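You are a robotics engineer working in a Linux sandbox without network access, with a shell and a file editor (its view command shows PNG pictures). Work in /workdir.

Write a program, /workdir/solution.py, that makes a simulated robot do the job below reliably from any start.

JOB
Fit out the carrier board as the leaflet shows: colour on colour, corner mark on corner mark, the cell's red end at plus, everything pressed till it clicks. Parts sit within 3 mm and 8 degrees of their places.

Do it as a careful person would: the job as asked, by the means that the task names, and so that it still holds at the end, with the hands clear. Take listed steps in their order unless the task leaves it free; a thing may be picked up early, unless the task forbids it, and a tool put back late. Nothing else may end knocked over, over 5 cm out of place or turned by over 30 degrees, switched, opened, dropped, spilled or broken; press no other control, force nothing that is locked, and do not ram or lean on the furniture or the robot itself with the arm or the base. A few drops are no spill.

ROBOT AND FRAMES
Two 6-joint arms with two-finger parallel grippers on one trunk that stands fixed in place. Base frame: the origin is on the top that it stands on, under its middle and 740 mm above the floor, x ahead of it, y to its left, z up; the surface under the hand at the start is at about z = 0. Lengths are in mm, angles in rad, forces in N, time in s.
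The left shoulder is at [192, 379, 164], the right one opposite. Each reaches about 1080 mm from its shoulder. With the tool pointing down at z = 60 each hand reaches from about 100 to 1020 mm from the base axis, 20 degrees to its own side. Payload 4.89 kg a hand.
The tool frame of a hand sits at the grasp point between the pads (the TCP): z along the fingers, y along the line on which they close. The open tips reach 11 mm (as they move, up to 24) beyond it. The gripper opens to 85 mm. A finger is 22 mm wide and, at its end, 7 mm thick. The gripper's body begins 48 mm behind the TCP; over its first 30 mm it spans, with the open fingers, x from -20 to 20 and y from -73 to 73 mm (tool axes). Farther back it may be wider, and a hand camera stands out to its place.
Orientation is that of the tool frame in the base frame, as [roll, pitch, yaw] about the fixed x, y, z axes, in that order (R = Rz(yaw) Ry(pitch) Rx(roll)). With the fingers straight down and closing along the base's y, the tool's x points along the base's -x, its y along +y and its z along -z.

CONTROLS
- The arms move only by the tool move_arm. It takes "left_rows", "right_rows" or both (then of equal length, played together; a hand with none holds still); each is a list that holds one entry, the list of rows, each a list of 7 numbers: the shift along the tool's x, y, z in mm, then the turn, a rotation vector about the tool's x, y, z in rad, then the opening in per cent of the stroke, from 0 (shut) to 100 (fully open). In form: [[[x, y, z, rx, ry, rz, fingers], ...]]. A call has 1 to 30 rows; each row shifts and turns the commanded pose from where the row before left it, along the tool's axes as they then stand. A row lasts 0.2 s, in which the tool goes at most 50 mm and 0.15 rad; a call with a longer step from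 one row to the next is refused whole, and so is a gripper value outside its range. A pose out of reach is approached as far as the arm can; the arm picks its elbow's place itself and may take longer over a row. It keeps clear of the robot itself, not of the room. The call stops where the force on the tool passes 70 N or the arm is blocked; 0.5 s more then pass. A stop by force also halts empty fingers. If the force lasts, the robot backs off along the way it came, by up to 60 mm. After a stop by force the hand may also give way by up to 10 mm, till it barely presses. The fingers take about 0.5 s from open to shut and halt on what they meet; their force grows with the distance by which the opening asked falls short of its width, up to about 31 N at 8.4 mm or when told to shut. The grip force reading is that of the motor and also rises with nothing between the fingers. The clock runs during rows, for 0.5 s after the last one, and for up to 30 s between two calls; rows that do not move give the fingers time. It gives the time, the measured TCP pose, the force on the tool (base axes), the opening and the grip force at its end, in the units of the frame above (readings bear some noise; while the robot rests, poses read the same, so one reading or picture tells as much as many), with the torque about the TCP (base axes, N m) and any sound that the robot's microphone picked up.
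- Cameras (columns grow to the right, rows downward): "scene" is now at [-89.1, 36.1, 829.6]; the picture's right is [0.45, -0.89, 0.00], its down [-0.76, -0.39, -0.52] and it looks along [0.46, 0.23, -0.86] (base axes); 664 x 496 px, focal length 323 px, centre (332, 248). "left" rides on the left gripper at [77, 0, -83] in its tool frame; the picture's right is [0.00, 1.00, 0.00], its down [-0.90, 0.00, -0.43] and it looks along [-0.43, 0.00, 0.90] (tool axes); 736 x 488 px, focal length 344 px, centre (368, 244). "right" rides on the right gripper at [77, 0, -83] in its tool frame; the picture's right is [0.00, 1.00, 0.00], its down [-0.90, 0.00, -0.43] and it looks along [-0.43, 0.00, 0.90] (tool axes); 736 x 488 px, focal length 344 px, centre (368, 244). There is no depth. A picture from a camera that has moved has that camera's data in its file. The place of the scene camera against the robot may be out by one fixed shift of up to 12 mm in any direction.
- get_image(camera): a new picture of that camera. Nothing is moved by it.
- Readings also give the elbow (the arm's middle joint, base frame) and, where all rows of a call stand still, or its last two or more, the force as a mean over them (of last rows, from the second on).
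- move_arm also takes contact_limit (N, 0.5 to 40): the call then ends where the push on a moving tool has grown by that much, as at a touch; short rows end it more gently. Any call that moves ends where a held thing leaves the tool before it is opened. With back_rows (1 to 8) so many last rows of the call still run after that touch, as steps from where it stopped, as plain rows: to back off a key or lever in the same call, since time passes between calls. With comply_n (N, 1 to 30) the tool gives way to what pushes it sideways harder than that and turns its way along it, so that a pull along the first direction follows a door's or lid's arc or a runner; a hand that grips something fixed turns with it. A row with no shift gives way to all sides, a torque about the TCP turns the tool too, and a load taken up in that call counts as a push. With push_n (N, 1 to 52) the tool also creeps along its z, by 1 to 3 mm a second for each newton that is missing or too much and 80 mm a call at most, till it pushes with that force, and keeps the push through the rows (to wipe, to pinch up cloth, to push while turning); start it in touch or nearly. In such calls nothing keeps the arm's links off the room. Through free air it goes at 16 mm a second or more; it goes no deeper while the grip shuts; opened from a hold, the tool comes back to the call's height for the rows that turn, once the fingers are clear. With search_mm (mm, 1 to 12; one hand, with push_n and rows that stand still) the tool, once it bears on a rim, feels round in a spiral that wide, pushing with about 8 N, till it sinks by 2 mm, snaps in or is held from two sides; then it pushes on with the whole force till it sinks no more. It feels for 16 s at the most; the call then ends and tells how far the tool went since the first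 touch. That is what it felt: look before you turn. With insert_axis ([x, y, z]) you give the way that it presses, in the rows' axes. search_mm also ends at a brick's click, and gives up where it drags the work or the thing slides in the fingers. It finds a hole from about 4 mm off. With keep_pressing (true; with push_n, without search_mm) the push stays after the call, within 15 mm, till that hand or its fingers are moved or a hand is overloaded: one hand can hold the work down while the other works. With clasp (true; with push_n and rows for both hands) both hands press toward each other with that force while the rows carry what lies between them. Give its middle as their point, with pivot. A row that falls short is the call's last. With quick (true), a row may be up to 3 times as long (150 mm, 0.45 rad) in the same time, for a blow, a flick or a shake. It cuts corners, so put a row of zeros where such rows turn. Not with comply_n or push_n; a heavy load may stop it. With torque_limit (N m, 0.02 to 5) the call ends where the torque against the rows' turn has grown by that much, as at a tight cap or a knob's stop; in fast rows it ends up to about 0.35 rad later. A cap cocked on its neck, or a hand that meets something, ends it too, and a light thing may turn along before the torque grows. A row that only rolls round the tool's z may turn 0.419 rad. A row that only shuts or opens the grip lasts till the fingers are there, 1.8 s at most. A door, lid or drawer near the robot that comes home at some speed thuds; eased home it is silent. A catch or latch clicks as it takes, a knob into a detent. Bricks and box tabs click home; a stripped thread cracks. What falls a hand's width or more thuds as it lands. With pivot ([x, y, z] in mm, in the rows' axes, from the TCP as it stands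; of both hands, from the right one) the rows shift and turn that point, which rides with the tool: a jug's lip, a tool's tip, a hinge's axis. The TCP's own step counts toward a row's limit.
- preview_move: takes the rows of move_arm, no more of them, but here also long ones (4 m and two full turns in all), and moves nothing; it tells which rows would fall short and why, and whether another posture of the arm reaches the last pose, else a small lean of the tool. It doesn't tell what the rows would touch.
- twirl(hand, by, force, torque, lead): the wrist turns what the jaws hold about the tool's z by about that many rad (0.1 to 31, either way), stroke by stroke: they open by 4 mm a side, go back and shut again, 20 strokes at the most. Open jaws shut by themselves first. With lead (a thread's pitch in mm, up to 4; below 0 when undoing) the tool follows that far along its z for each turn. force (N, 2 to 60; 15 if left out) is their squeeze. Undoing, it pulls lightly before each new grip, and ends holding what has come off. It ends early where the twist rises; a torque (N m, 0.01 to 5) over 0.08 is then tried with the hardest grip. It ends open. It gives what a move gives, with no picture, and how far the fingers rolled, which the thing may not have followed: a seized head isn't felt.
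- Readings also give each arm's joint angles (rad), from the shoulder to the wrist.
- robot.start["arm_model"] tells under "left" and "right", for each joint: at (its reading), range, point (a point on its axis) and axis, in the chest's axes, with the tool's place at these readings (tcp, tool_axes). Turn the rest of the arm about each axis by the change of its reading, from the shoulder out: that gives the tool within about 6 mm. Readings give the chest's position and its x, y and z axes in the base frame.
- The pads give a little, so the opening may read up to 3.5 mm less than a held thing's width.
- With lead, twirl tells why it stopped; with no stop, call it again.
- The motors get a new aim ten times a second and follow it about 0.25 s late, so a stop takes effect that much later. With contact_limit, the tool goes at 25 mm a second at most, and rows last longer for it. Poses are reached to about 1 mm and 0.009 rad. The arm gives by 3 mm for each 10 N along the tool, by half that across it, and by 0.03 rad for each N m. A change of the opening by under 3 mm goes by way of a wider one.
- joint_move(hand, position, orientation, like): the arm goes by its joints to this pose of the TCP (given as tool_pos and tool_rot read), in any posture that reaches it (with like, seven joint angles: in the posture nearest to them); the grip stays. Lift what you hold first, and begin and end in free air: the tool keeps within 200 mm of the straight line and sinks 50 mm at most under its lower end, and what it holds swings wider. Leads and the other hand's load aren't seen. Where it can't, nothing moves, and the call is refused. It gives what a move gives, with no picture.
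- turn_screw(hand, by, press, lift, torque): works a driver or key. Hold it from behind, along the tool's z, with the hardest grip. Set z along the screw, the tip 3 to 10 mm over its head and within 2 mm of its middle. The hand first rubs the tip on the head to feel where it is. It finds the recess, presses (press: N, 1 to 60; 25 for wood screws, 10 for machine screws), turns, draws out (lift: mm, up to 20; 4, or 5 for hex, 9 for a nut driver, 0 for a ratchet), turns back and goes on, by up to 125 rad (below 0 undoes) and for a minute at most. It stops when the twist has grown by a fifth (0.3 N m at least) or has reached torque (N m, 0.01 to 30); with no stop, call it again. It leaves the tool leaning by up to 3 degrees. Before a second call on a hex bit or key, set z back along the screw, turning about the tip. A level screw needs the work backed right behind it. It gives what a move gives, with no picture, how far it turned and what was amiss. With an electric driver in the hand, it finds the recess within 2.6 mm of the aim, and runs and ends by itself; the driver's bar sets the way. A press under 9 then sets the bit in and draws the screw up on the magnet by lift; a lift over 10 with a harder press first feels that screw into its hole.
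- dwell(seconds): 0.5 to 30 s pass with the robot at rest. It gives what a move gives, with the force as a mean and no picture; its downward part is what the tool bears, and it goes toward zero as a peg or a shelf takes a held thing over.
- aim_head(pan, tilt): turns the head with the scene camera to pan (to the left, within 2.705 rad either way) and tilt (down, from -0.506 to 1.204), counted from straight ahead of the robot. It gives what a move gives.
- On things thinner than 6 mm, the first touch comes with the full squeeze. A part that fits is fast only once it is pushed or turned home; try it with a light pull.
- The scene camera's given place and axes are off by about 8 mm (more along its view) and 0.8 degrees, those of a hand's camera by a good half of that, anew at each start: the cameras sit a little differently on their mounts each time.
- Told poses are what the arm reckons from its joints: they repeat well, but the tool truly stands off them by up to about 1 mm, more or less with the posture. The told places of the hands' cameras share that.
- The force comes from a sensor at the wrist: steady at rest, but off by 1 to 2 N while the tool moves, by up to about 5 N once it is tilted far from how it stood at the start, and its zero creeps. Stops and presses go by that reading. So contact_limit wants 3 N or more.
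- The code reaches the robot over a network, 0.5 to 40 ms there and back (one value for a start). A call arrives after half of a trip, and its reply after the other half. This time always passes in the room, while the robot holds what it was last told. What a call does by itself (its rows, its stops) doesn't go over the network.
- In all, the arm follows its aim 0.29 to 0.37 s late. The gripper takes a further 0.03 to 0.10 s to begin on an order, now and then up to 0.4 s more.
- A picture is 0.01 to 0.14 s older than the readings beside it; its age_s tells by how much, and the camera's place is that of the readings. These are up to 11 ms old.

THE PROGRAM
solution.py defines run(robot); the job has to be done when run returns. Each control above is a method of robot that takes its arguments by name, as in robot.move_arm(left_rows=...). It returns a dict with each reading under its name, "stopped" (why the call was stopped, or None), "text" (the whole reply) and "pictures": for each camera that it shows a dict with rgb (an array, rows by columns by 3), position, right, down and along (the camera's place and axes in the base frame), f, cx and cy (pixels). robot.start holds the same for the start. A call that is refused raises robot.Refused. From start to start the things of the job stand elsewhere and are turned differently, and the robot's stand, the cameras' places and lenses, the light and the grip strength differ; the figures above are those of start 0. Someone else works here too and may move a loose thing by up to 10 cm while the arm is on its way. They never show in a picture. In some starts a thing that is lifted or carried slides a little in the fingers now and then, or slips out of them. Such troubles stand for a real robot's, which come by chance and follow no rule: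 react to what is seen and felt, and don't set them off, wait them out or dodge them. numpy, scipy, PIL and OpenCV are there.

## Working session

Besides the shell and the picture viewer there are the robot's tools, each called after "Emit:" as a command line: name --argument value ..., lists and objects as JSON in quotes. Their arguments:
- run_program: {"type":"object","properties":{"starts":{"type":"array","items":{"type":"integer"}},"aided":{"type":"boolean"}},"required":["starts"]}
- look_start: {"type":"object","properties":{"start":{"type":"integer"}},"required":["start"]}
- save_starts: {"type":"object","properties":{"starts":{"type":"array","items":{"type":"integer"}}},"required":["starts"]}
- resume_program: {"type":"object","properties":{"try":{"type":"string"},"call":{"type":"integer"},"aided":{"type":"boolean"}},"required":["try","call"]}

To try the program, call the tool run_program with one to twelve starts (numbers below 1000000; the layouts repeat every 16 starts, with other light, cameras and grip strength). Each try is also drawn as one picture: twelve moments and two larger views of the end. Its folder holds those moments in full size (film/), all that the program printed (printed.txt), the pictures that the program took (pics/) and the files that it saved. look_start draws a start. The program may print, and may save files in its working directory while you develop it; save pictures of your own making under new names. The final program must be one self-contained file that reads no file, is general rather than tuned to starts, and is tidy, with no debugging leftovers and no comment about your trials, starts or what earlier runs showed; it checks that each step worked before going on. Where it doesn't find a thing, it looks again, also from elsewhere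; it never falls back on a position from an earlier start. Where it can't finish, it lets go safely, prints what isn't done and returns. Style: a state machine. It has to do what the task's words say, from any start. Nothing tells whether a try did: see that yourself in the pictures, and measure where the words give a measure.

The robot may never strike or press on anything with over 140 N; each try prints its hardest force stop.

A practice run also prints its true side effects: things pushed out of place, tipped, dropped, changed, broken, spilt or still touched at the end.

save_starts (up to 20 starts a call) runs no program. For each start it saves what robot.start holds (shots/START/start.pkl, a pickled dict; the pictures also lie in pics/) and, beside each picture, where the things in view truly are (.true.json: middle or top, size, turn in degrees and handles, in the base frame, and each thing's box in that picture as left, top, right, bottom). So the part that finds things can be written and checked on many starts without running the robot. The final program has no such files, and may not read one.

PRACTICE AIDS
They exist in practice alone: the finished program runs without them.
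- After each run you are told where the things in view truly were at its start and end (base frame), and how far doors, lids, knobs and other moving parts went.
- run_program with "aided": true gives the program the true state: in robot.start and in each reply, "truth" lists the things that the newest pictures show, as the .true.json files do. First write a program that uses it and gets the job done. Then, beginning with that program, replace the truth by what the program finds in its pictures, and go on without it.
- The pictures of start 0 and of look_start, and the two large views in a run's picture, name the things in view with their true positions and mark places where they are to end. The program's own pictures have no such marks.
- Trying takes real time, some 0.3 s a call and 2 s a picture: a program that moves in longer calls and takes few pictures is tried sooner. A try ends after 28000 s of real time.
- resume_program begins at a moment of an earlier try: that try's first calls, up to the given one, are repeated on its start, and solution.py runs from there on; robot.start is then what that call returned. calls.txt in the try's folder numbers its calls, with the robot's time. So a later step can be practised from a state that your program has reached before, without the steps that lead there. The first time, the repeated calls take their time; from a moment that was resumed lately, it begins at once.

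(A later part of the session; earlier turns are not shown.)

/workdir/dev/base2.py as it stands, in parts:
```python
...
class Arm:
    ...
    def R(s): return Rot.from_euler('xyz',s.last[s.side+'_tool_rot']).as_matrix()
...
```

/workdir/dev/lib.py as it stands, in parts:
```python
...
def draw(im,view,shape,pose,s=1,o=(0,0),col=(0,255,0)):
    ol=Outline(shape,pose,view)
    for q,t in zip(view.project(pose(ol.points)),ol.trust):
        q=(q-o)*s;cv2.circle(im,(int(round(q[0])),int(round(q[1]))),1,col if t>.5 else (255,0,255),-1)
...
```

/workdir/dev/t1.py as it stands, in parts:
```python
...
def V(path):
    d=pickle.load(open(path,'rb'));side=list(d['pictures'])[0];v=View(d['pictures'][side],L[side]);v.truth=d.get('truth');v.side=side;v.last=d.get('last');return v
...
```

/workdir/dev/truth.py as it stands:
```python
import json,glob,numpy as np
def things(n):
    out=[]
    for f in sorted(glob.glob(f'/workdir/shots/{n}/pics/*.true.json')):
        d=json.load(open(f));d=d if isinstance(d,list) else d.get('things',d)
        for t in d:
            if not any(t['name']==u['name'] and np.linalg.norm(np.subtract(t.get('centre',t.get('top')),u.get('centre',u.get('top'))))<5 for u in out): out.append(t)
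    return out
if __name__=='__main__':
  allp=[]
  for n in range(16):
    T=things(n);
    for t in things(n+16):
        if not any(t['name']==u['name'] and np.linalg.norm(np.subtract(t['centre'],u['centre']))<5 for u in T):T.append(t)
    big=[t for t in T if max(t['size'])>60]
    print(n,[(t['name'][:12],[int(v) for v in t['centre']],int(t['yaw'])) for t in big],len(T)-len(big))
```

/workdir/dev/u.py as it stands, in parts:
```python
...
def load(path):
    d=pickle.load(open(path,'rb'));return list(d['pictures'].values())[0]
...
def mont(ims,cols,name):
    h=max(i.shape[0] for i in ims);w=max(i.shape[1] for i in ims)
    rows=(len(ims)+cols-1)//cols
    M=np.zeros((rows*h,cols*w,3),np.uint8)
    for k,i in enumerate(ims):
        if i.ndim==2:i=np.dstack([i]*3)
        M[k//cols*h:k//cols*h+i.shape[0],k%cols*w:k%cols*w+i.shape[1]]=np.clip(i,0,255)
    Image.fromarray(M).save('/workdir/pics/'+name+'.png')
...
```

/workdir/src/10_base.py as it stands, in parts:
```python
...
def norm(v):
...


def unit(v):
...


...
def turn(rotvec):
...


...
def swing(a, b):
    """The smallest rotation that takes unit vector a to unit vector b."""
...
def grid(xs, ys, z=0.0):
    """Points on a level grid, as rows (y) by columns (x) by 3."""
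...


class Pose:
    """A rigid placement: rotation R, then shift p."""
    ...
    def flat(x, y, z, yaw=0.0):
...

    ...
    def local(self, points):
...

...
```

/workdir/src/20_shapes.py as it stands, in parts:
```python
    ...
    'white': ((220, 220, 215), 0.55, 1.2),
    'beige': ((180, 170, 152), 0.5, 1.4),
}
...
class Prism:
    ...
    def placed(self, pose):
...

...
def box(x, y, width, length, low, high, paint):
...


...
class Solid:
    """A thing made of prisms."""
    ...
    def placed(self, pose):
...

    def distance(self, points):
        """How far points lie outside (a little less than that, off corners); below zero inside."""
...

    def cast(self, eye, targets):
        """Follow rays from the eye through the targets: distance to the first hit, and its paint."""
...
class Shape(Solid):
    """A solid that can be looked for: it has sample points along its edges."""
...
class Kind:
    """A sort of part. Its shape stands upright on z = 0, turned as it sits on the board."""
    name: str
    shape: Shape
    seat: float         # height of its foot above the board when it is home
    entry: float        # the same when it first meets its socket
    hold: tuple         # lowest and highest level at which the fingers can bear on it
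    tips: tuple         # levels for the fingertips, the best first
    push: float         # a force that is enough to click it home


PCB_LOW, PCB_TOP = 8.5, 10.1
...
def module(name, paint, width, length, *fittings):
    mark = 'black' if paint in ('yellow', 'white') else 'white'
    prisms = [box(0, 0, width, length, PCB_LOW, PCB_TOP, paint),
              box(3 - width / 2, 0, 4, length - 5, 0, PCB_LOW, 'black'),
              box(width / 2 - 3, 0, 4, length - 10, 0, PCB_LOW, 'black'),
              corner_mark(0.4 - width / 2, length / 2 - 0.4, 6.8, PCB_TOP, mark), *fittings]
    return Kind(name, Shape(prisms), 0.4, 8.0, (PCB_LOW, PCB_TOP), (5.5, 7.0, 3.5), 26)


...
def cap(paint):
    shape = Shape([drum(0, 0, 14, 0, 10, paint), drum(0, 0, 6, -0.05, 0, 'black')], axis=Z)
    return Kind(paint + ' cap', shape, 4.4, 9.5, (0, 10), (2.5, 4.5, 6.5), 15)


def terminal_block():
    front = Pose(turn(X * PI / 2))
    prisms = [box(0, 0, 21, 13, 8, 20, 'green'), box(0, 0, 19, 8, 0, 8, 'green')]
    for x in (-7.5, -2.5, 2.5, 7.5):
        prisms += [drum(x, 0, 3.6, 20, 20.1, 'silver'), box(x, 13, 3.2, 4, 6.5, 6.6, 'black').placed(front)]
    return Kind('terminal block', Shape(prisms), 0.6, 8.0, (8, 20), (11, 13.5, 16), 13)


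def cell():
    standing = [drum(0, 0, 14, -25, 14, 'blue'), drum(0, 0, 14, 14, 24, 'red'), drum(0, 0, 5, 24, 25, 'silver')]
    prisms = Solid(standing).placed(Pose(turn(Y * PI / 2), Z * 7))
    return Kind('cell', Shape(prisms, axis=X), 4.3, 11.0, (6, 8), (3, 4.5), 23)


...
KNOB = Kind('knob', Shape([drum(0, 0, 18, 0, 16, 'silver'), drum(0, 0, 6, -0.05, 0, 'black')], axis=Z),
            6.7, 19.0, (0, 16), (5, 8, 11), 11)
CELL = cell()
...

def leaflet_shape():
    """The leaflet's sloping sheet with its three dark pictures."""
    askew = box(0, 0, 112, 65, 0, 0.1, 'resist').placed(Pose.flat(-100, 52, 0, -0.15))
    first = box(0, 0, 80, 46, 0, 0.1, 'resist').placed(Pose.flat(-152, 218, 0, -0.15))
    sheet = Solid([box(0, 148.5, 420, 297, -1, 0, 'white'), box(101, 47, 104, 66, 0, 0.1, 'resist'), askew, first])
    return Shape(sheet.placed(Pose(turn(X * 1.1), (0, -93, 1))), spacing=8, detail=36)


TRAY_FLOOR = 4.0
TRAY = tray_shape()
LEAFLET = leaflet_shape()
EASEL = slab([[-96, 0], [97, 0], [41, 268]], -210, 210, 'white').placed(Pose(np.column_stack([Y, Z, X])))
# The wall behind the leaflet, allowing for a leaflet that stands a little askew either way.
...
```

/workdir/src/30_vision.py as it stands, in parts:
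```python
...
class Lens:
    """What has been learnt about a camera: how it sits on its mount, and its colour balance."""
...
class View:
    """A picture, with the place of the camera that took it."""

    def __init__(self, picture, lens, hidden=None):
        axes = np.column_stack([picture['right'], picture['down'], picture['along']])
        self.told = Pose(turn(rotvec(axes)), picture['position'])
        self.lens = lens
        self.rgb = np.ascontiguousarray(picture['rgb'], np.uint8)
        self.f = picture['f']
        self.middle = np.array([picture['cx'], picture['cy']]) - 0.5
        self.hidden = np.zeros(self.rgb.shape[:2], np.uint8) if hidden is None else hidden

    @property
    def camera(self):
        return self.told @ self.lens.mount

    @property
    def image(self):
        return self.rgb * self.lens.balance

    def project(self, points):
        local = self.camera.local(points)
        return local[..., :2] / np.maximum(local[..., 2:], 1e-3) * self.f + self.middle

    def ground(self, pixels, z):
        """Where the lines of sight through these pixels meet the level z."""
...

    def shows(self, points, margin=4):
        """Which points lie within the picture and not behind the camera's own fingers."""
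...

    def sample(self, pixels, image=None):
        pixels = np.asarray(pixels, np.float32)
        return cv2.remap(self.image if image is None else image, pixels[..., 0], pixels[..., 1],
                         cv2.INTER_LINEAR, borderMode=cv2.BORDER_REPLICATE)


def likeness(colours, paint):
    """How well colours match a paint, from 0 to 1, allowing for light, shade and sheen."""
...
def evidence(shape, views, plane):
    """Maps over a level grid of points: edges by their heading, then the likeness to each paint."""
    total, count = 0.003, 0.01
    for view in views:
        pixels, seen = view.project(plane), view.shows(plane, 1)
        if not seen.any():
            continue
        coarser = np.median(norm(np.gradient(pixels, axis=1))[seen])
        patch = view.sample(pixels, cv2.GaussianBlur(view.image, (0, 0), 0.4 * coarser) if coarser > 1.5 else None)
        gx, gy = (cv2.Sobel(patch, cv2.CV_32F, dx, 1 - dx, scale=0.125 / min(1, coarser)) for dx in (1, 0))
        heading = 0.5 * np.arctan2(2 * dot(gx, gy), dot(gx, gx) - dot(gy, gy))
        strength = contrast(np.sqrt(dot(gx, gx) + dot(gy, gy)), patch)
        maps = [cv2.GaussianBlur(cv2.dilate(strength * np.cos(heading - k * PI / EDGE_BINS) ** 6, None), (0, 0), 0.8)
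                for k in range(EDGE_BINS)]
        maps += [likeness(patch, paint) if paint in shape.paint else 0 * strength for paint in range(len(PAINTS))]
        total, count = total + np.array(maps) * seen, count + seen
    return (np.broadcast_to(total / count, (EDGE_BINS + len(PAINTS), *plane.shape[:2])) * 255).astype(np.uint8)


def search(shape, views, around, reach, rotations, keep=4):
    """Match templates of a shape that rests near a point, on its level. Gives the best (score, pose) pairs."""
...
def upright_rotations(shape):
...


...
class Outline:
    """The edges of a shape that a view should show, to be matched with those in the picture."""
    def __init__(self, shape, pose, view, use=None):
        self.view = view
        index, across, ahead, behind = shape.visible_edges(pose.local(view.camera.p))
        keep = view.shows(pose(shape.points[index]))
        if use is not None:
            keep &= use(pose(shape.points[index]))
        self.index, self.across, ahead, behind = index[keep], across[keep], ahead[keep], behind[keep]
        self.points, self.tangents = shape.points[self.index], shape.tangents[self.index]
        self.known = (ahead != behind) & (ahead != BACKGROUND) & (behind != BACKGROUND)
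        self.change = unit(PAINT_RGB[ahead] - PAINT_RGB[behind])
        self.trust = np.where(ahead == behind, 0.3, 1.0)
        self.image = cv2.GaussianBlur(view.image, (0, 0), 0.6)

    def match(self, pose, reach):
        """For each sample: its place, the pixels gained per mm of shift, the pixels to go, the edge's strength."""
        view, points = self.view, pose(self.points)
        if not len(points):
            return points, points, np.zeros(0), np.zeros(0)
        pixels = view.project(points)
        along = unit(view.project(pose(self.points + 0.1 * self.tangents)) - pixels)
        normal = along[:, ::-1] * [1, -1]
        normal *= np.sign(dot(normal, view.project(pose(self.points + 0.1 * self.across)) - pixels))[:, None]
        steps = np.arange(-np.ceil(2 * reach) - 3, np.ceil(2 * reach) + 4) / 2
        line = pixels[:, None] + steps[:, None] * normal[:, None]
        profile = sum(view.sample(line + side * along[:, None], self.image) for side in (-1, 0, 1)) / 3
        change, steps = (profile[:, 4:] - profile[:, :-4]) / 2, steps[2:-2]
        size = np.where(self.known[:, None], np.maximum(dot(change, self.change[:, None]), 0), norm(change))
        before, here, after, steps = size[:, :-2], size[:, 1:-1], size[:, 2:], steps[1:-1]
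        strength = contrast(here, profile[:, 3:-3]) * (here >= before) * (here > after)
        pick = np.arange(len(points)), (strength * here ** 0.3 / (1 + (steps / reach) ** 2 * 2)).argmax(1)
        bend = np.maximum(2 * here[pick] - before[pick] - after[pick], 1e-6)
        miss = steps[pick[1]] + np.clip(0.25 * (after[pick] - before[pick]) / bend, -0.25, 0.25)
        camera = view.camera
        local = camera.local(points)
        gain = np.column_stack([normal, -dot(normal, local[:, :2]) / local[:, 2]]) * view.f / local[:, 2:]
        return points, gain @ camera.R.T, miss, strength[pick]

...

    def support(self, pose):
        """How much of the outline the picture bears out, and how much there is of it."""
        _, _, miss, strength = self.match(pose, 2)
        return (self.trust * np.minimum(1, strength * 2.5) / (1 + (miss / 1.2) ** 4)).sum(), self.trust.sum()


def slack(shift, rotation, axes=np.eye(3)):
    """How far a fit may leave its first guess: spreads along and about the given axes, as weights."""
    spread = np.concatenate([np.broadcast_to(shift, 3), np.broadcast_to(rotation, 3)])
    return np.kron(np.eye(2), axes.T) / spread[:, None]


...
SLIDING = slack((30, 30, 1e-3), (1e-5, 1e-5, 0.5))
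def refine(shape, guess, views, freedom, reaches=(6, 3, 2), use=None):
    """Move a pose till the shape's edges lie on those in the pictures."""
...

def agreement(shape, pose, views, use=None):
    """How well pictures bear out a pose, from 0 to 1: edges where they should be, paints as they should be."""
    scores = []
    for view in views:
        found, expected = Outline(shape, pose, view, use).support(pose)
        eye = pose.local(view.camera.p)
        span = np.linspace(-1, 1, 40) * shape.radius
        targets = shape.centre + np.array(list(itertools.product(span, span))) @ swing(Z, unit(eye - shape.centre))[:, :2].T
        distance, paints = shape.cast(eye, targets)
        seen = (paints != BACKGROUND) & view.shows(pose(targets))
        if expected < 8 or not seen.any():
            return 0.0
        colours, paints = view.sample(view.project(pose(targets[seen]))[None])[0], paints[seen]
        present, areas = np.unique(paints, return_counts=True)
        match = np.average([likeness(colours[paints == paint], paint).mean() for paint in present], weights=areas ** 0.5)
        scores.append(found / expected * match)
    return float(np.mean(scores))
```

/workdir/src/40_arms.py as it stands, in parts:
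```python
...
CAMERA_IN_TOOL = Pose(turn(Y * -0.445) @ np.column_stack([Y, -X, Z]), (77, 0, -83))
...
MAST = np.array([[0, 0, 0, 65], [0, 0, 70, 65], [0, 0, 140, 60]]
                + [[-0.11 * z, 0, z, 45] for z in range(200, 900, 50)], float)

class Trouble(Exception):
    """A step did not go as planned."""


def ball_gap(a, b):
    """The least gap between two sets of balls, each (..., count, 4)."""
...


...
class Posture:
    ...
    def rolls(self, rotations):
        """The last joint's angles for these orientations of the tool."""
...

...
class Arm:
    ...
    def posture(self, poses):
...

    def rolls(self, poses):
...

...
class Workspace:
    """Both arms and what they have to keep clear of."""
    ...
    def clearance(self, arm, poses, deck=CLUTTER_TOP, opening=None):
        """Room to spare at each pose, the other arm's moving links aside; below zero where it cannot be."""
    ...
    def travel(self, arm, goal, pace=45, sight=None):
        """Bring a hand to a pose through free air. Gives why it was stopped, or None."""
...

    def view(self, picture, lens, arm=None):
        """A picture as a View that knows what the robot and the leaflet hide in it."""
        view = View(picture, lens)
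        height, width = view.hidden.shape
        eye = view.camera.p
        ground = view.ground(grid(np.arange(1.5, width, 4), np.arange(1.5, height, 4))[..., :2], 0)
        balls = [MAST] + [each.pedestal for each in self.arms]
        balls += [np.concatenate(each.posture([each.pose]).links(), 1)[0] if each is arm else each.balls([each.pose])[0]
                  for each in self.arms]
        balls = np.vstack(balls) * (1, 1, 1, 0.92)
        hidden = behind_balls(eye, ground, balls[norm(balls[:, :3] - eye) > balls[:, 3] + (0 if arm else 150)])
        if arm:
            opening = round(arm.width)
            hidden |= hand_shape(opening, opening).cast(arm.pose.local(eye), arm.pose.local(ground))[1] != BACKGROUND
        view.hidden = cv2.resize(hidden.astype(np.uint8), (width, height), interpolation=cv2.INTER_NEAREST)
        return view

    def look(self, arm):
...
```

View /workdir/pics/a.png

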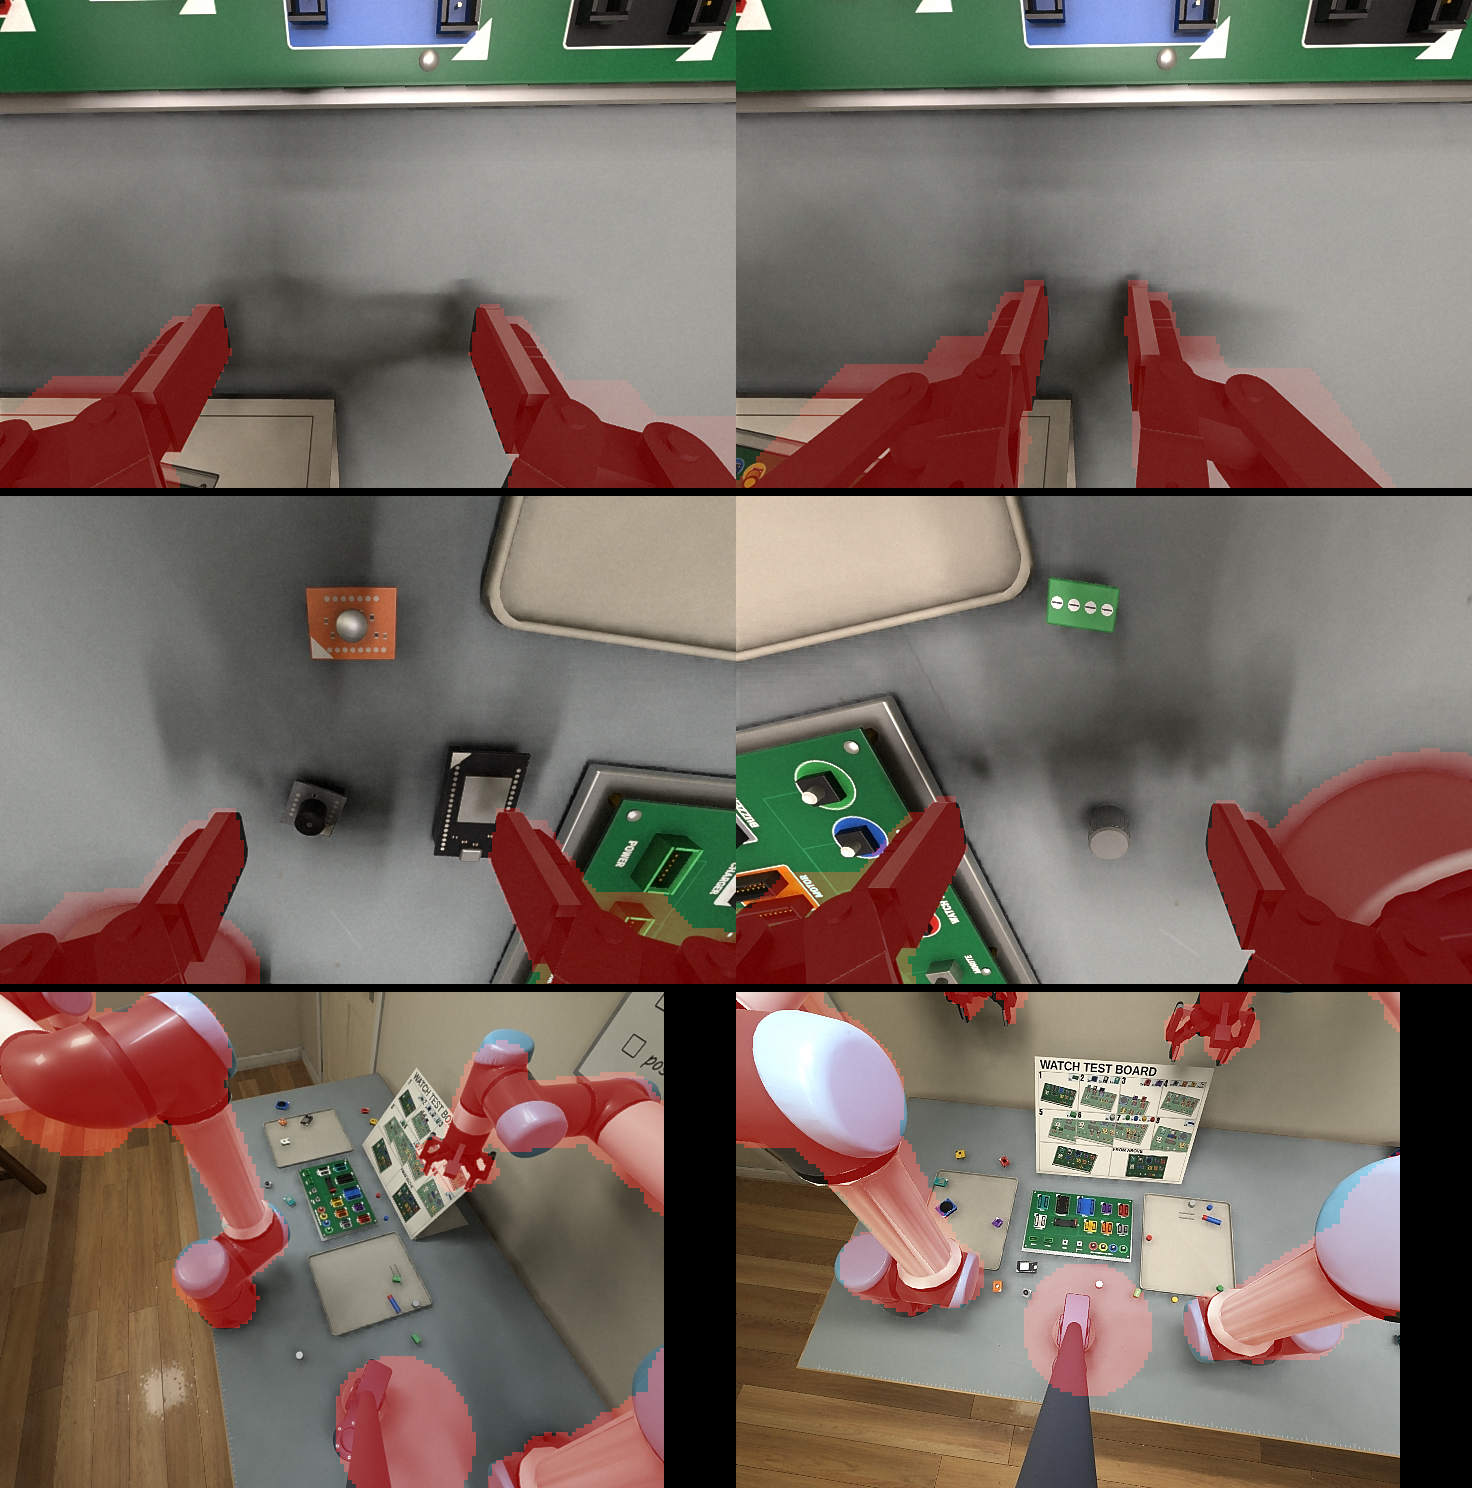

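```bash
cd /workdir/dev && cat > t5.py <<'E'
from t1 import *
from truth import things
v=V('../runs/009_start14/red1.pkl')
for uv in [(570,1190),(612,1463),(595,1463),(630,1463),(560,1112),(518,1135),(603,1120),(538,1180),(598,1165),(553,1218)]:
    e=v.camera.p;c=v.camera;d=(np.array([uv[0],uv[1]-976])-v.middle)/v.f@c.R[:,:2].T+c.R[:,2];print(uv,(e-d*e[1]/d[1]).round(),end=';')
print()
v=View(pickle.load(open('../shots/14/start.pkl','rb'))['pictures']['scene'],Lens())
for uv in [(1077,1296),(1077,1330),(1062,1487)]:
    e=v.camera.p;print(v.ground([uv[0]-736,uv[1]-992],100).round(),v.ground([uv[0]-736,uv[1]-992],600).round())
class Fake:
    def __init__(s,d): s.start=d
ims=[]
for n in list(range(33)):
    d=pickle.load(open(f'../shots/{n}/start.pkl','rb'));W=Workspace(Fake(d));v=W.view(d['pictures']['scene'],Lens());t0=time.time()
    rot=upright_rotations(LEAFLET);found=[]
    for spot in grid(np.arange(300,1000,160),np.arange(-640,700,160)).reshape(-1,3):
        if v.shows(spot[None]+Z*60)[0] or 1:
            found+=search(LEAFLET,[v],spot,90,rot[rot[:,:,1]@unit(spot-v.camera.p*[1,1,0])>-.1],1)
    found.sort(key=lambda f:-f[0]);res=[]
    for s,p in found[:4]:
        p=refine(LEAFLET,p,[v],SLIDING);res.append((agreement(LEAFLET,p,[v]),s,p))
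    a,s,p=max(res,key=lambda r:r[0])
    t=[t for t in things(n%16)+things(n%16+16) if t['name'].startswith('test')]
    far=max(f[0] for f in found if norm(f[1].p-p.p)>100)
    print(n,'%.2f %.2f %.2f'%(a,s,far),p.p[:2].round(),round(np.degrees(p.yaw)),t and ((p.p-t[0]['centre'])[:2].round(),round(np.degrees(p.yaw)-t[0]['yaw'])),'%.1fs'%(time.time()-t0))
    if n<4:
        im=v.rgb.copy();draw(im,v,LEAFLET,p)
        for q in v.project(p(np.array([[x,165-.07*abs(x),0] for x in range(-1000,1000,20)]))):cv2.circle(im,tuple(q.astype(int).tolist()),1,(255,0,0),-1)
        ims.append(im)
mont(ims,2,'a')
E
python t5.py
```

```text
(570, 1190) [-32.   0.  97.];(612, 1463) [-666.   -0.  538.];(595, 1463) [-3468.     0.  1097.];(630, 1463) [-187.    0.  442.];(560, 1112) [77.  0. 44.];(518, 1135) [-19012.      0. -12370.];(603, 1120) [245.   0. 175.];(538, 1180) [-1285.     0.  -536.];(598, 1165) [191.   0. 178.];(553, 1218) [-686.    0. -104.];
[ 62.   8. 100.] [-48.   9. 600.]
[-11.  -0. 100.] [-70.   6. 600.]
[-289.   -7.  100.] [-154.    4.  600.]
0 0.37 0.69 0.65 [696. 127.] -137 [] 1.5s
1 0.44 0.62 0.60 [663. -65.] -89 (array([ 1., -1.]), -1) 1.4s
2 0.54 0.72 0.64 [ 649. -113.] -92 (array([-6.,  9.]), -1) 1.4s
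3 0.51 0.71 0.63 [649. 535.] -90 [] 1.4s
4 0.54 0.79 0.67 [664.  17.] -92 [] 1.2s
5 0.50 0.78 0.66 [ 634. -122.] -86 (array([-3., -7.]), 1) 1.3s
6 0.51 0.72 0.63 [659. -59.] -92 [] 1.3s
7 0.48 0.73 0.64 [647.  34.] -87 (array([-6., -0.]), 1) 1.2s
8 0.39 0.63 0.57 [666.  -1.] -90 [] 1.2s
9 0.40 0.76 0.66 [659. 112.] -94 (array([ 1., -4.]), -5) 1.2s
10 0.57 0.75 0.68 [642. -29.] -90 (array([ -8., -16.]), 0) 1.2s
11 0.52 0.68 0.64 [647.  51.] -86 (array([-2.,  9.]), 0) 1.4s
12 0.61 0.73 0.67 [658. -68.] -90 (array([3., 2.]), 0) 1.4s
13 0.41 0.71 0.65 [663.  35.] -92 (array([8., 5.]), -2) 1.5s
14 0.57 0.80 0.69 [535. -34.] -88 (array([-7.,  8.]), 0) 1.5s
15 0.47 0.71 0.66 [634. -69.] -91 (array([-17.,  -4.]), 0) 1.4s
16 0.45 0.65 0.60 [676. 134.] -136 [] 1.3s
17 0.58 0.74 0.65 [673. -59.] -87 (array([11.,  5.]), 1) 1.3s
18 0.48 0.64 0.63 [ 650. -129.] -90 (array([-5., -7.]), 1) 1.2s
19 0.62 0.75 0.67 [652. 537.] -89 [] 1.1s
20 0.39 0.66 0.60 [678.   1.] -92 [] 1.5s
21 0.52 0.73 0.61 [ 637. -107.] -87 (array([0., 8.]), 0) 1.4s
22 0.61 0.71 0.69 [671. -54.] -92 [] 1.5s
23 0.46 0.67 0.61 [652.  36.] -88 (array([-1.,  2.]), 0) 1.5s
24 0.26 0.58 0.54 [666. -25.] -87 [] 1.5s
25 0.50 0.65 0.62 [674. 109.] -89 (array([16., -7.]), 0) 1.5s
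26 0.36 0.67 0.68 [658. -15.] -96 (array([ 8., -2.]), -6) 1.4s
27 0.50 0.74 0.61 [638.  41.] -88 (array([-11.,  -1.]), -2) 1.2s
28 0.52 0.73 0.65 [642. -77.] -89 (array([-13.,  -7.]), 1) 1.1s
29 0.55 0.75 0.67 [652.  30.] -89 (array([-3., -0.]), 1) 1.2s
30 0.43 0.74 0.66 [536. -35.] -89 (array([-6.,  7.]), -1) 1.4s
31 0.41 0.72 0.64 [660. -52.] -91 (array([ 9., 13.]), 0) 1.4s
32 0.25 0.68 0.62 [659. 205.] -162 [] 1.4s
```

View /workdir/pics/a.png

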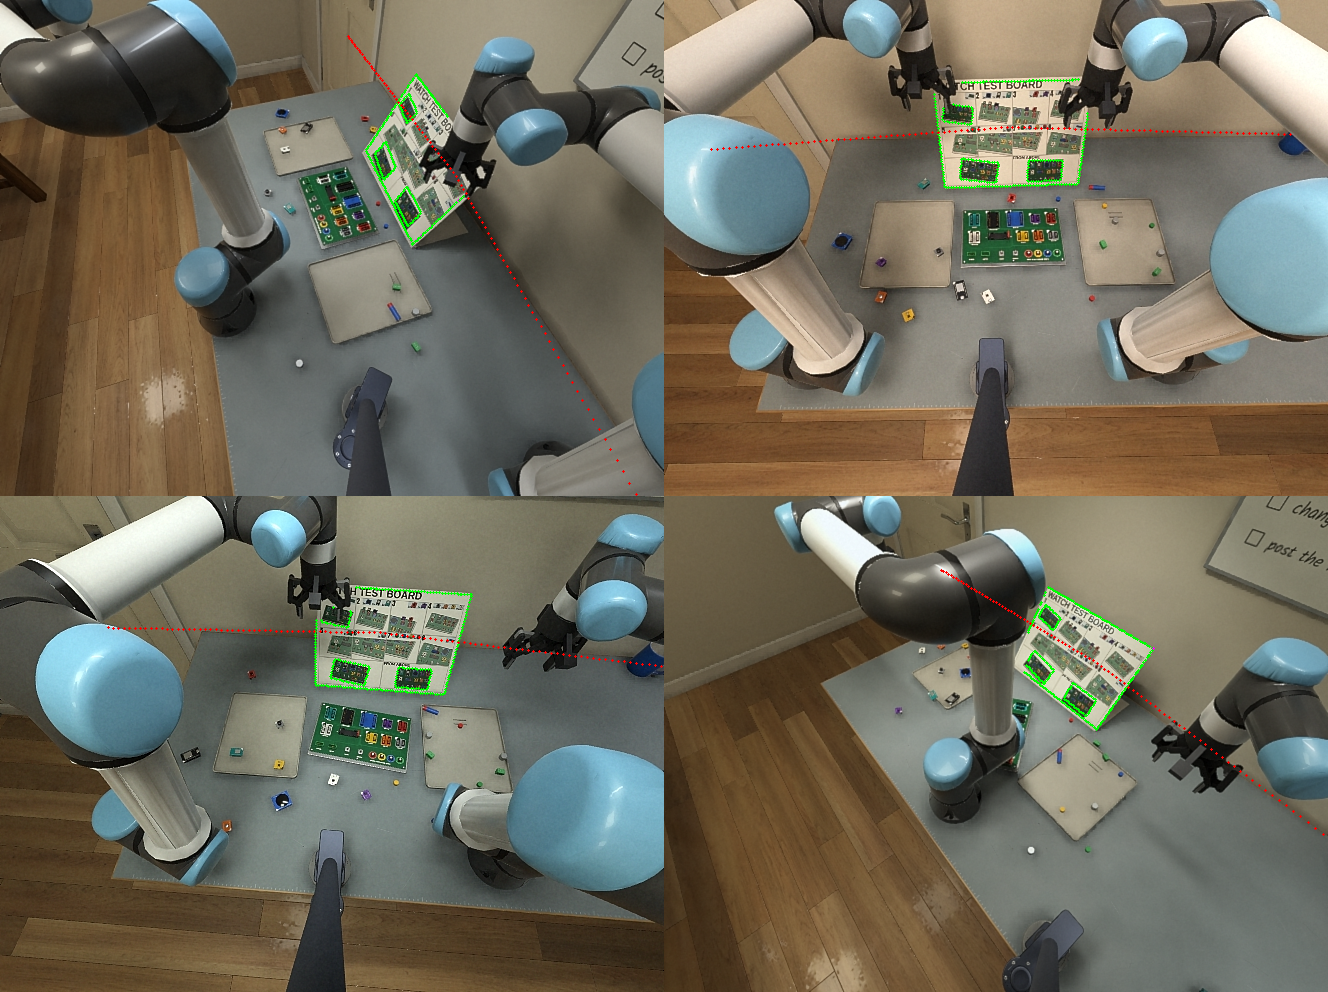

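```bash
cd /workdir/src && python - <<'E'
s=open('20_shapes.py').read()
s=s.replace("""    'beige':""","""    'pale': ((120, 152, 115), 0.5, 1.4),
    'beige':""")
a=s.index('def leaflet_shape');b=s.index('TRAY_FLOOR = ')
s=s[:a]+'''def leaflet_shape():
    """The leaflet's sloping sheet with its pictures."""
    pictures = [(-100, 52, 112, 65, -0.15, 'resist'), (101, 47, 104, 66, 0, 'resist'), (-152, 218, 80, 46, -0.15, 'resist'),
                (-50, 216, 84, 46, -0.12, 'pale'), (45, 208, 76, 40, -0.05, 'pale'), (156, 222, 84, 46, -0.12, 'pale'),
                (20, 134, 366, 58, 0, 'pale')]
    prisms = [box(0, 0, width, height, 0, 0.1, paint).placed(Pose.flat(x, y, 0, yaw))
              for x, y, width, height, yaw, paint in pictures]
    sheet = Solid([box(0, 148.5, 420, 297, -1, 0, 'white'), *prisms])
    return Shape(sheet.placed(Pose(turn(X * 1.1), (0, -93, 1))), spacing=8, detail=30)


'''+s[b:]
s=s.replace('''    hold: tuple         # lowest and highest level at which the fingers can bear on it
    tips: tuple         # levels for the fingertips, the best first
''','''    hold: float         # the level at which the fingers bear on it
    depths: tuple       # how far the fingertips may reach past that level, the best first
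''')
s=s.replace("(PCB_LOW, PCB_TOP), (5.5, 7.0, 3.5), 26","9.3, (5, 3.2, 1.8), 26").replace("(0, 10), (2.5, 4.5, 6.5), 15","7, (4.5, 2.5, 0.5), 15").replace("(8, 20), (11, 13.5, 16), 13","14, (4, 1.5, -1), 13").replace("(6, 8), (3, 4.5), 23","7, (4, 2.5), 23").replace("(0, 16), (5, 8, 11), 11","10, (6, 3, 0), 11")
open('20_shapes.py','w').write(s)
s=open('40_arms.py').read()
a=s.index('MAST =');b=s.index('class Trouble')
s=s[:a]+'''MAST = np.array([[0, 0, 0, 64], [0, 0, 50, 62], [0, 0, 120, 55], [12, 0, 190, 55]]
                + [[35 - 0.26 * z, 0, z, 36] for z in range(240, 860, 40)], float)
DOWN = np.diag([1.0, -1.0, -1.0])


'''+s[b:]
s=s.replace('''    def view(self, picture''','''    def viewpoints(self, arm, target, distance, spots):
        """Tool poses that show the target at one of these spots of the hand's picture, and a cost for each."""
        outward = unit((target - arm.shoulder) * (1, 1, 0))
        in_tool = CAMERA_IN_TOOL(unit(np.column_stack([spots, np.ones(len(spots))])) * distance)
        rotations = [swing(-Z, unit(lean * outward - Z)) @ turn(Z * step * PI / 8) @ DOWN
                     for lean in (0, -0.35, 0.35, 0.8) for step in range(16)]
        poses = [Pose(rotation, target - rotation @ offset) for rotation in rotations for offset in in_tool]
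        room = self.clearance(arm, poses)
        cost = 0.25 * abs(arm.rolls(poses) - arm.rolls([arm.pose])) + np.maximum(0, 30 - room) / 20
        fixed = np.vstack([MAST] + [each.pedestal for each in self.arms])
        options = []
        for pose, spare, price, links in zip(poses, room, cost, np.concatenate(arm.posture(poses).links(), 1)):
            beam = np.linspace(target + Z * 10, pose(CAMERA_IN_TOOL.p), 8)[1:]
            if (spare > 6 and ball_gap(np.column_stack([beam, np.zeros(7)]), np.vstack([fixed, links])) > 15
                    and self.furniture.distance(beam).min() > 5):
                options.append((price + 3 * norm(pose.R[:2, 2]) + norm(pose.p - arm.pose.p) / 1000, pose))
        return options

    def view(self, picture''')
s=s.replace('"""A picture as a View that knows what the robot and the leaflet hide in it."""','"""A picture as a View that knows what the robot hides in it."""')
s=s.rstrip()+'''

    def look_from(self, arm, options, target):
        """Take a picture from the cheapest of the viewpoints that the arm gets to."""
        for _, pose in sorted(options, key=lambda option: option[0])[:30:6]:
            try:
                if not self.travel(arm, pose, sight=target):
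                    return self.look(arm)
            except Trouble:
                continue
        raise Trouble(f'the {arm.side} camera finds no place to look from')


'''
open('40_arms.py','w').write(s)
s=open('30_vision.py').read()
s+='''def best_fit(shape, views, guesses, freedom, reaches=(6, 3, 2)):
    """Refine each guess. Gives the agreement and the pose of the best."""
    poses = [refine(shape, guess, views, freedom, reaches) for guess in guesses]
    return max(((agreement(shape, pose, views), pose) for pose in poses), key=lambda fit: fit[0])


def sweep(shape, views, spots, reach, keep):
    """Search for a large upright thing round many spots. Gives the likeliest poses."""
    rotations = upright_rotations(shape)
    found = sorted((search(shape, views, spot, reach, rotations, 1)[0] for spot in spots), key=lambda hit: -hit[0])
    return [search(shape, views, pose(shape.centre * (1, 1, 0) + shape.low * Z), reach / 2, rotations, 1)[0][1]
            for _, pose in found[:keep]]


def neutral_balance(colours):
    """Gains that turn the typical one of these colours into a neutral grey."""
    colours = colours[(colours.max(1) < 250) & (colours.min(1) > 20)].astype(np.float32)
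    return np.median(colours.mean(1, keepdims=True) / colours, 0) if len(colours) else np.ones(3, np.float32)


'''
open('30_vision.py','w').write(s)
E
cd ../dev && cat > t5.py <<'E'
from t1 import *
from truth import things
class Fake:
    def __init__(s,d): s.start=d
for n in list(range(33))+[35]:
    d=pickle.load(open(f'../shots/{n}/start.pkl','rb'));W=Workspace(Fake(d));v=W.view(d['pictures']['scene'],Lens());t0=time.time()
    near=grid(np.arange(80,400,10),np.arange(-300,300,10));v.lens.balance=neutral_balance(v.sample(v.project(near))[v.shows(near)])
    spots=grid(np.arange(0,1250,140),np.arange(-1190,1200,140)).reshape(-1,3);px=v.project(spots)
    spots=spots[(norm(spots)<1300)&(norm(spots)>300)&((px>0)&(px<v.middle*2)).all(1)]
    g=sweep(LEAFLET,[v],spots,80,8);res=[best_fit(LEAFLET,[v],[p],SLIDING,(6,4,2)) for p in g]
    a,p=max(res,key=lambda r:r[0])
    t=[t for t in things(n%16)+things(n%16+16) if t['name'].startswith('test')]
    far=max([0]+[f[0] for f in res if norm(f[1].p-p.p)>40])
    print(n,'%.2f %.2f'%(a,far),[i for i,f in enumerate(res) if norm(f[1].p-p.p)<40],p.p[:2].round(),round(np.degrees(p.yaw)),t and (*(p.p-t[0]['centre'])[:2].round().tolist(),round(np.degrees(p.yaw)-t[0]['yaw'])),'%.1fs'%(time.time()-t0))
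E
python t5.py
```

```text
0 0.42 0.35 [2, 6, 7] [609. 361.] 131 [] 3.3s
1 0.53 0.48 [0, 3, 5, 6] [664. -65.] -89 (2.0, -1.0, -1) 3.1s
2 0.53 0.42 [0, 1, 3] [ 649. -113.] -92 (-6.0, 9.0, -1) 2.9s
3 0.51 0.47 [1, 2, 4, 5] [708. 588.] 77 [] 2.1s
4 0.55 0.54 [5, 6] [749.  49.] 91 [] 3.3s
5 0.48 0.47 [0, 2, 7] [ 709. -135.] 94 (72.0, -20.0, 181) 3.3s
6 0.55 0.44 [0, 2] [660. -59.] -92 [] 3.4s
7 0.51 0.43 [0, 1, 4, 7] [648.  34.] -87 (-5.0, -0.0, 1) 3.1s
8 0.45 0.20 [0, 1, 2, 3] [668.   3.] -90 [] 2.9s
9 0.48 0.39 [0, 1, 4, 5] [668. 118.] -90 (10.0, 2.0, -1) 3.0s
10 0.54 0.54 [1, 3, 5] [643. -29.] -90 (-7.0, -16.0, 0) 3.4s
11 0.56 0.40 [0, 2] [647.  51.] -87 (-2.0, 9.0, -1) 3.0s
12 0.55 0.50 [0, 1] [658. -68.] -90 (3.0, 2.0, 0) 2.4s
13 0.50 0.36 [1, 2, 4] [665.  38.] -92 (10.0, 8.0, -2) 3.0s
14 0.54 0.49 [0, 4] [535. -34.] -88 (-7.0, 8.0, 0) 3.7s
15 0.45 0.43 [0] [633. -66.] -91 (-18.0, -1.0, 0) 3.7s
16 0.45 0.36 [1, 3, 6] [536. 255.] 50 [] 3.2s
17 0.60 0.54 [0, 1] [720. -57.] 90 (58.0, 7.0, 178) 3.5s
18 0.53 0.38 [0, 1, 3, 5] [ 650. -128.] -91 (-5.0, -6.0, 0) 4.0s
19 0.60 0.54 [1, 5, 6] [653. 537.] -89 [] 3.0s
20 0.49 0.43 [0, 1, 5, 6] [682.   2.] -93 [] 3.3s
21 0.53 0.42 [0, 7] [ 636. -106.] -87 (-1.0, 9.0, 0) 3.5s
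22 0.56 0.54 [3, 4] [671. -53.] -92 [] 3.5s
23 0.57 0.39 [0, 1, 5, 7] [652.  36.] -88 (-1.0, 2.0, 0) 3.7s
24 0.46 0.31 [0, 1, 2, 5] [661. -26.] -91 [] 3.2s
25 0.54 0.40 [0, 3, 4] [675. 110.] -89 (17.0, -6.0, 0) 3.7s
26 0.48 0.38 [0, 1, 5] [673. -12.] -90 (23.0, 1.0, 0) 4.4s
27 0.56 0.38 [0, 3, 5] [638.  41.] -88 (-11.0, -1.0, -2) 3.6s
28 0.52 0.50 [0, 1] [642. -77.] -89 (-13.0, -7.0, 1) 3.2s
29 0.58 0.38 [1, 2, 3, 5] [653.  30.] -90 (-2.0, -0.0, 0) 3.9s
30 0.62 0.47 [0, 2, 4] [511. -25.] 59 (-31.0, 17.0, 147) 3.6s
31 0.54 0.47 [1] [397.  20.] 90 (-254.0, 85.0, 181) 3.6s
32 0.43 0.37 [0, 5] [561. 294.] 50 [] 2.5s
35 0.44 0.42 [0, 2, 3, 7] [658. 535.] -91 [] 2.4s
```

```bash
cd /workdir/src && python - <<'E'
s=open('30_vision.py').read()
s=s.replace('''def sweep(shape, views, spots, reach, keep):
    """Search for a large upright thing round many spots. Gives the likeliest poses."""
    rotations = upright_rotations(shape)
''','''def sweep(shape, views, spots, reach, rotations, keep):
    """Search for a large upright thing round many spots. Gives the likeliest poses."""
''')
a=s.index('def agreement');b=s.index('def best_fit')
s=s[:a]+'''def paint_match(shape, pose, view):
    """How well a picture shows each of the shape's paints in its place, from 0 to 1."""
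    eye = pose.local(view.camera.p)
    span = np.linspace(-1, 1, 44) * shape.radius
    targets = shape.centre + grid(span, span).reshape(-1, 3) @ swing(Z, unit(eye - shape.centre)).T
    paints = shape.cast(eye, targets)[1]
    seen = (paints != BACKGROUND) & view.shows(pose(targets))
    if not seen.any():
        return 0.0
    colours, paints = view.sample(view.project(pose(targets[seen]))[None])[0], paints[seen]
    present, areas = np.unique(paints, return_counts=True)
    main = present[areas.argmax()]
    light = np.median(norm(colours[paints == main]))
    matches = []
    for paint in present:
        match = likeness(colours[paints == paint], paint)
        if paint != main and PAINT_NAMES[paint] in ('white', 'black'):
            ratio = (norm(colours[paints == paint]) + 10) / (light + 10)
            match = np.clip((ratio if PAINT_NAMES[paint] == 'white' else 1 / ratio) * 4 - 4, 0, 1) * (0.5 + match / 2)
        matches.append(match.mean())
    return float(np.exp(np.average(np.log(np.add(matches, 0.1)), weights=areas ** 0.5)) - 0.1)


def agreement(shape, pose, views):
    """How well pictures bear out a pose, from 0 to 1: edges where they should be, paints as they should be."""
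    return float(np.mean([Outline(shape, pose, view).support(pose) * paint_match(shape, pose, view) for view in views]))


'''+s[b:]
a=s.index('    def support');b=s.index('def slack')
s=s[:a]+'''    def support(self, pose):
        """The share of the outline that the picture bears out."""
        _, _, miss, strength = self.match(pose, 2)
        return (self.trust * np.minimum(1, strength * 2.5) / (1 + (miss / 1.2) ** 4)).sum() / (self.trust.sum() + 2)


'''+s[b:]
s=s.replace('''        self.hidden = np.zeros(self.rgb.shape[:2], np.uint8) if hidden is None else hidden
''','''        self.hidden = np.zeros(self.rgb.shape[:2], np.uint8)
''').replace("def __init__(self, picture, lens, hidden=None)","def __init__(self, picture, lens)")
s=s.replace('''    @property
    def image(self):
        return self.rgb * self.lens.balance

''','')
s=s.replace('''    def sample(self, pixels, image=None):
        pixels = np.asarray(pixels, np.float32)
        return cv2.remap(self.image if image is None else image, pixels[..., 0], pixels[..., 1],
                         cv2.INTER_LINEAR, borderMode=cv2.BORDER_REPLICATE)
''','''    def sample(self, pixels, blur=0.6):
        """The balanced colours at a 2-D array of pixel places."""
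        pixels = np.clip(pixels, 0, np.array(self.hidden.shape[::-1]) - 1)
        low = np.maximum(pixels.min((0, 1)).astype(int) - 5, 0)
        high = pixels.max((0, 1)).astype(int) + 6
        image = cv2.GaussianBlur(self.rgb[low[1]:high[1], low[0]:high[0]] * self.lens.balance, (0, 0), blur)
        return cv2.remap(image, (pixels - low).astype(np.float32), None, cv2.INTER_LINEAR)
''')
s=s.replace("patch = view.sample(pixels, cv2.GaussianBlur(view.image, (0, 0), 0.4 * coarser) if coarser > 1.5 else None)","patch = view.sample(pixels, np.clip(0.4 * coarser, 0.5, 6))")
s=s.replace("        self.image = cv2.GaussianBlur(view.image, (0, 0), 0.6)\n","")
s=s.replace("profile = sum(view.sample(line + side * along[:, None], self.image) for side in (-1, 0, 1)) / 3","profile = sum(np.split(view.sample(np.vstack([line + side * along[:, None] for side in (-1, 0, 1)])), 3)) / 3")
open('30_vision.py','w').write(s)
E
cd ../dev && sed -i 's/g=sweep(LEAFLET,\[v\],spots,80,8)/rot=upright_rotations(LEAFLET);g=sweep(LEAFLET,[v],spots,80,rot[rot[:,:,0]@v.camera.R[:,0]>0],8)/' t5.py && python t5.py | cut -c1-60 | paste - - 
```

```text
0 0.44 0.19 [0, 1, 2, 4] [678. 127.] -137 [] 2.9s	1 0.50 0.18 [0, 1, 7] [664. -65.] -89 (2.0, -1.0, -1) 2.9s
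2 0.50 0.19 [0, 1, 2, 3] [ 649. -113.] -92 (-6.0, 9.0, -1) 2	3 0.50 0.20 [0, 1, 2, 3] [637. 531.] -91 [] 2.2s
4 0.48 0.18 [0, 1, 2, 3] [663.  17.] -92 [] 3.0s	5 0.45 0.19 [0, 1, 2, 3] [ 633. -120.] -86 (-4.0, -5.0, 1) 3
6 0.52 0.18 [0, 1, 2] [660. -59.] -92 [] 3.0s	7 0.48 0.45 [0, 1, 2, 3] [648.  34.] -87 (-5.0, -0.0, 1) 2.8
8 0.42 0.15 [0, 1, 2, 3] [668.   3.] -90 [] 2.8s	9 0.46 0.16 [0, 1, 2, 3] [669. 119.] -91 (11.0, 3.0, -2) 2.8
10 0.51 0.24 [0, 1, 2, 3] [643. -29.] -90 (-7.0, -16.0, 0) 2	11 0.52 0.27 [0, 1, 2] [647.  51.] -87 (-2.0, 9.0, -1) 2.4s
12 0.53 0.19 [0, 1] [658. -68.] -90 (3.0, 2.0, 0) 2.5s	13 0.44 0.21 [0, 1, 2, 3] [665.  37.] -92 (10.0, 7.0, -2) 2.
14 0.51 0.21 [0, 1, 2, 3] [535. -34.] -88 (-7.0, 8.0, 0) 2.7	15 0.45 0.18 [0, 1] [633. -61.] -91 (-18.0, 4.0, 0) 2.5s
16 0.26 0.21 [3, 5, 7] [647. 230.] 15 [] 2.8s	17 0.49 0.20 [0, 1, 6] [673. -59.] -88 (11.0, 5.0, 0) 3.0s
18 0.49 0.19 [0, 1, 2, 3] [ 650. -128.] -91 (-5.0, -6.0, 0) 	19 0.55 0.18 [0, 1, 2, 3] [653. 537.] -89 [] 1.9s
20 0.44 0.19 [0, 1, 2, 3] [682.   2.] -93 [] 2.7s	21 0.53 0.17 [0, 1, 2, 3] [ 636. -106.] -87 (-1.0, 9.0, 0) 3
22 0.53 0.21 [0, 1, 2] [671. -53.] -92 [] 2.8s	23 0.53 0.17 [0, 1, 2, 3] [652.  36.] -88 (-1.0, 2.0, 0) 2.6
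24 0.41 0.17 [0, 1, 2, 3] [661. -27.] -91 [] 3.1s	25 0.51 0.19 [0, 1, 2, 3] [675. 110.] -89 (17.0, -6.0, 0) 3.
26 0.44 0.22 [0, 1, 2, 3] [673. -12.] -90 (23.0, 1.0, 0) 2.7	27 0.52 0.19 [0, 1, 2, 3] [638.  41.] -88 (-11.0, -1.0, -2) 
28 0.48 0.19 [0, 1, 2, 4] [642. -77.] -89 (-13.0, -7.0, 1) 2	29 0.52 0.13 [0, 1, 2, 3] [653.  30.] -90 (-2.0, -0.0, 0) 2.
30 0.41 0.29 [0, 1, 2, 3] [536. -34.] -89 (-6.0, 8.0, -1) 2.	31 0.44 0.19 [0, 1, 4] [662. -52.] -91 (11.0, 13.0, 0) 2.3s
32 0.18 0.17 [7] [702. 265.] 15 [] 2.1s	35 0.41 0.16 [0, 1, 2, 3] [658. 535.] -91 [] 2.2s
```

```bash
cd /workdir/src && python - <<'E'
s=open('30_vision.py').read()
a=s.index('def sweep');b=s.index('def neutral_balance')
s=s[:a]+'''def sweep(shape, views, spots, reach, keep, facing=-1.0):
    """Search for a large upright thing round many spots. Gives the likeliest poses.

    Its y axis has to point away from the robot by a cosine of at least facing.
    """
    rotations = upright_rotations(shape)
    found = [search(shape, views, spot, reach, rotations[rotations[:, :, 1] @ unit(spot) >= facing], 1)[0]
             for spot in spots]
    nudges = turn(np.linspace(-0.15, 0.15, 13)[:, None] * Z)
    return [search(shape, views, pose(shape.centre) * (1, 1, 0), reach / 2, nudges @ pose.R, 1)[0][1]
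            for _, pose in sorted(found, key=lambda hit: -hit[0])[:keep]]


'''+s[b:]
open('30_vision.py','w').write(s)
E
cd ../dev && sed -i 's/g=sweep(LEAFLET,\[v\],spots,80,rot.*>0\],8)/g=sweep(LEAFLET,[v],spots,80,8,0.2)/; s/list(range(33))+\[35\]/[0,16,32,3,7,30]/' t5.py && cat >> t5.py <<'E'
    im=v.rgb.copy();draw(im,v,LEAFLET,p);draw(im,v,LEAFLET,g[0],col=(255,0,0));ims=globals().get('ims',[])+[im[:330,150:]]
mont(ims,3,'a')
E
python t5.py
```

```text
0 0.44 0.17 [0, 1, 2, 3] [678. 127.] -137 [] 2.8s
16 0.48 0.21 [1, 2, 4] [677. 133.] -136 [] 2.8s
32 0.45 0.17 [0, 1, 2, 3] [680. 138.] -137 [] 2.0s
3 0.50 0.17 [0, 1, 2, 3] [637. 531.] -91 [] 1.7s
7 0.48 0.18 [0, 1, 2, 3] [648.  34.] -87 (-5.0, -0.0, 1) 2.7s
30 0.41 0.20 [0, 1, 2, 3] [535. -34.] -89 (-7.0, 8.0, -1) 2.7s
```

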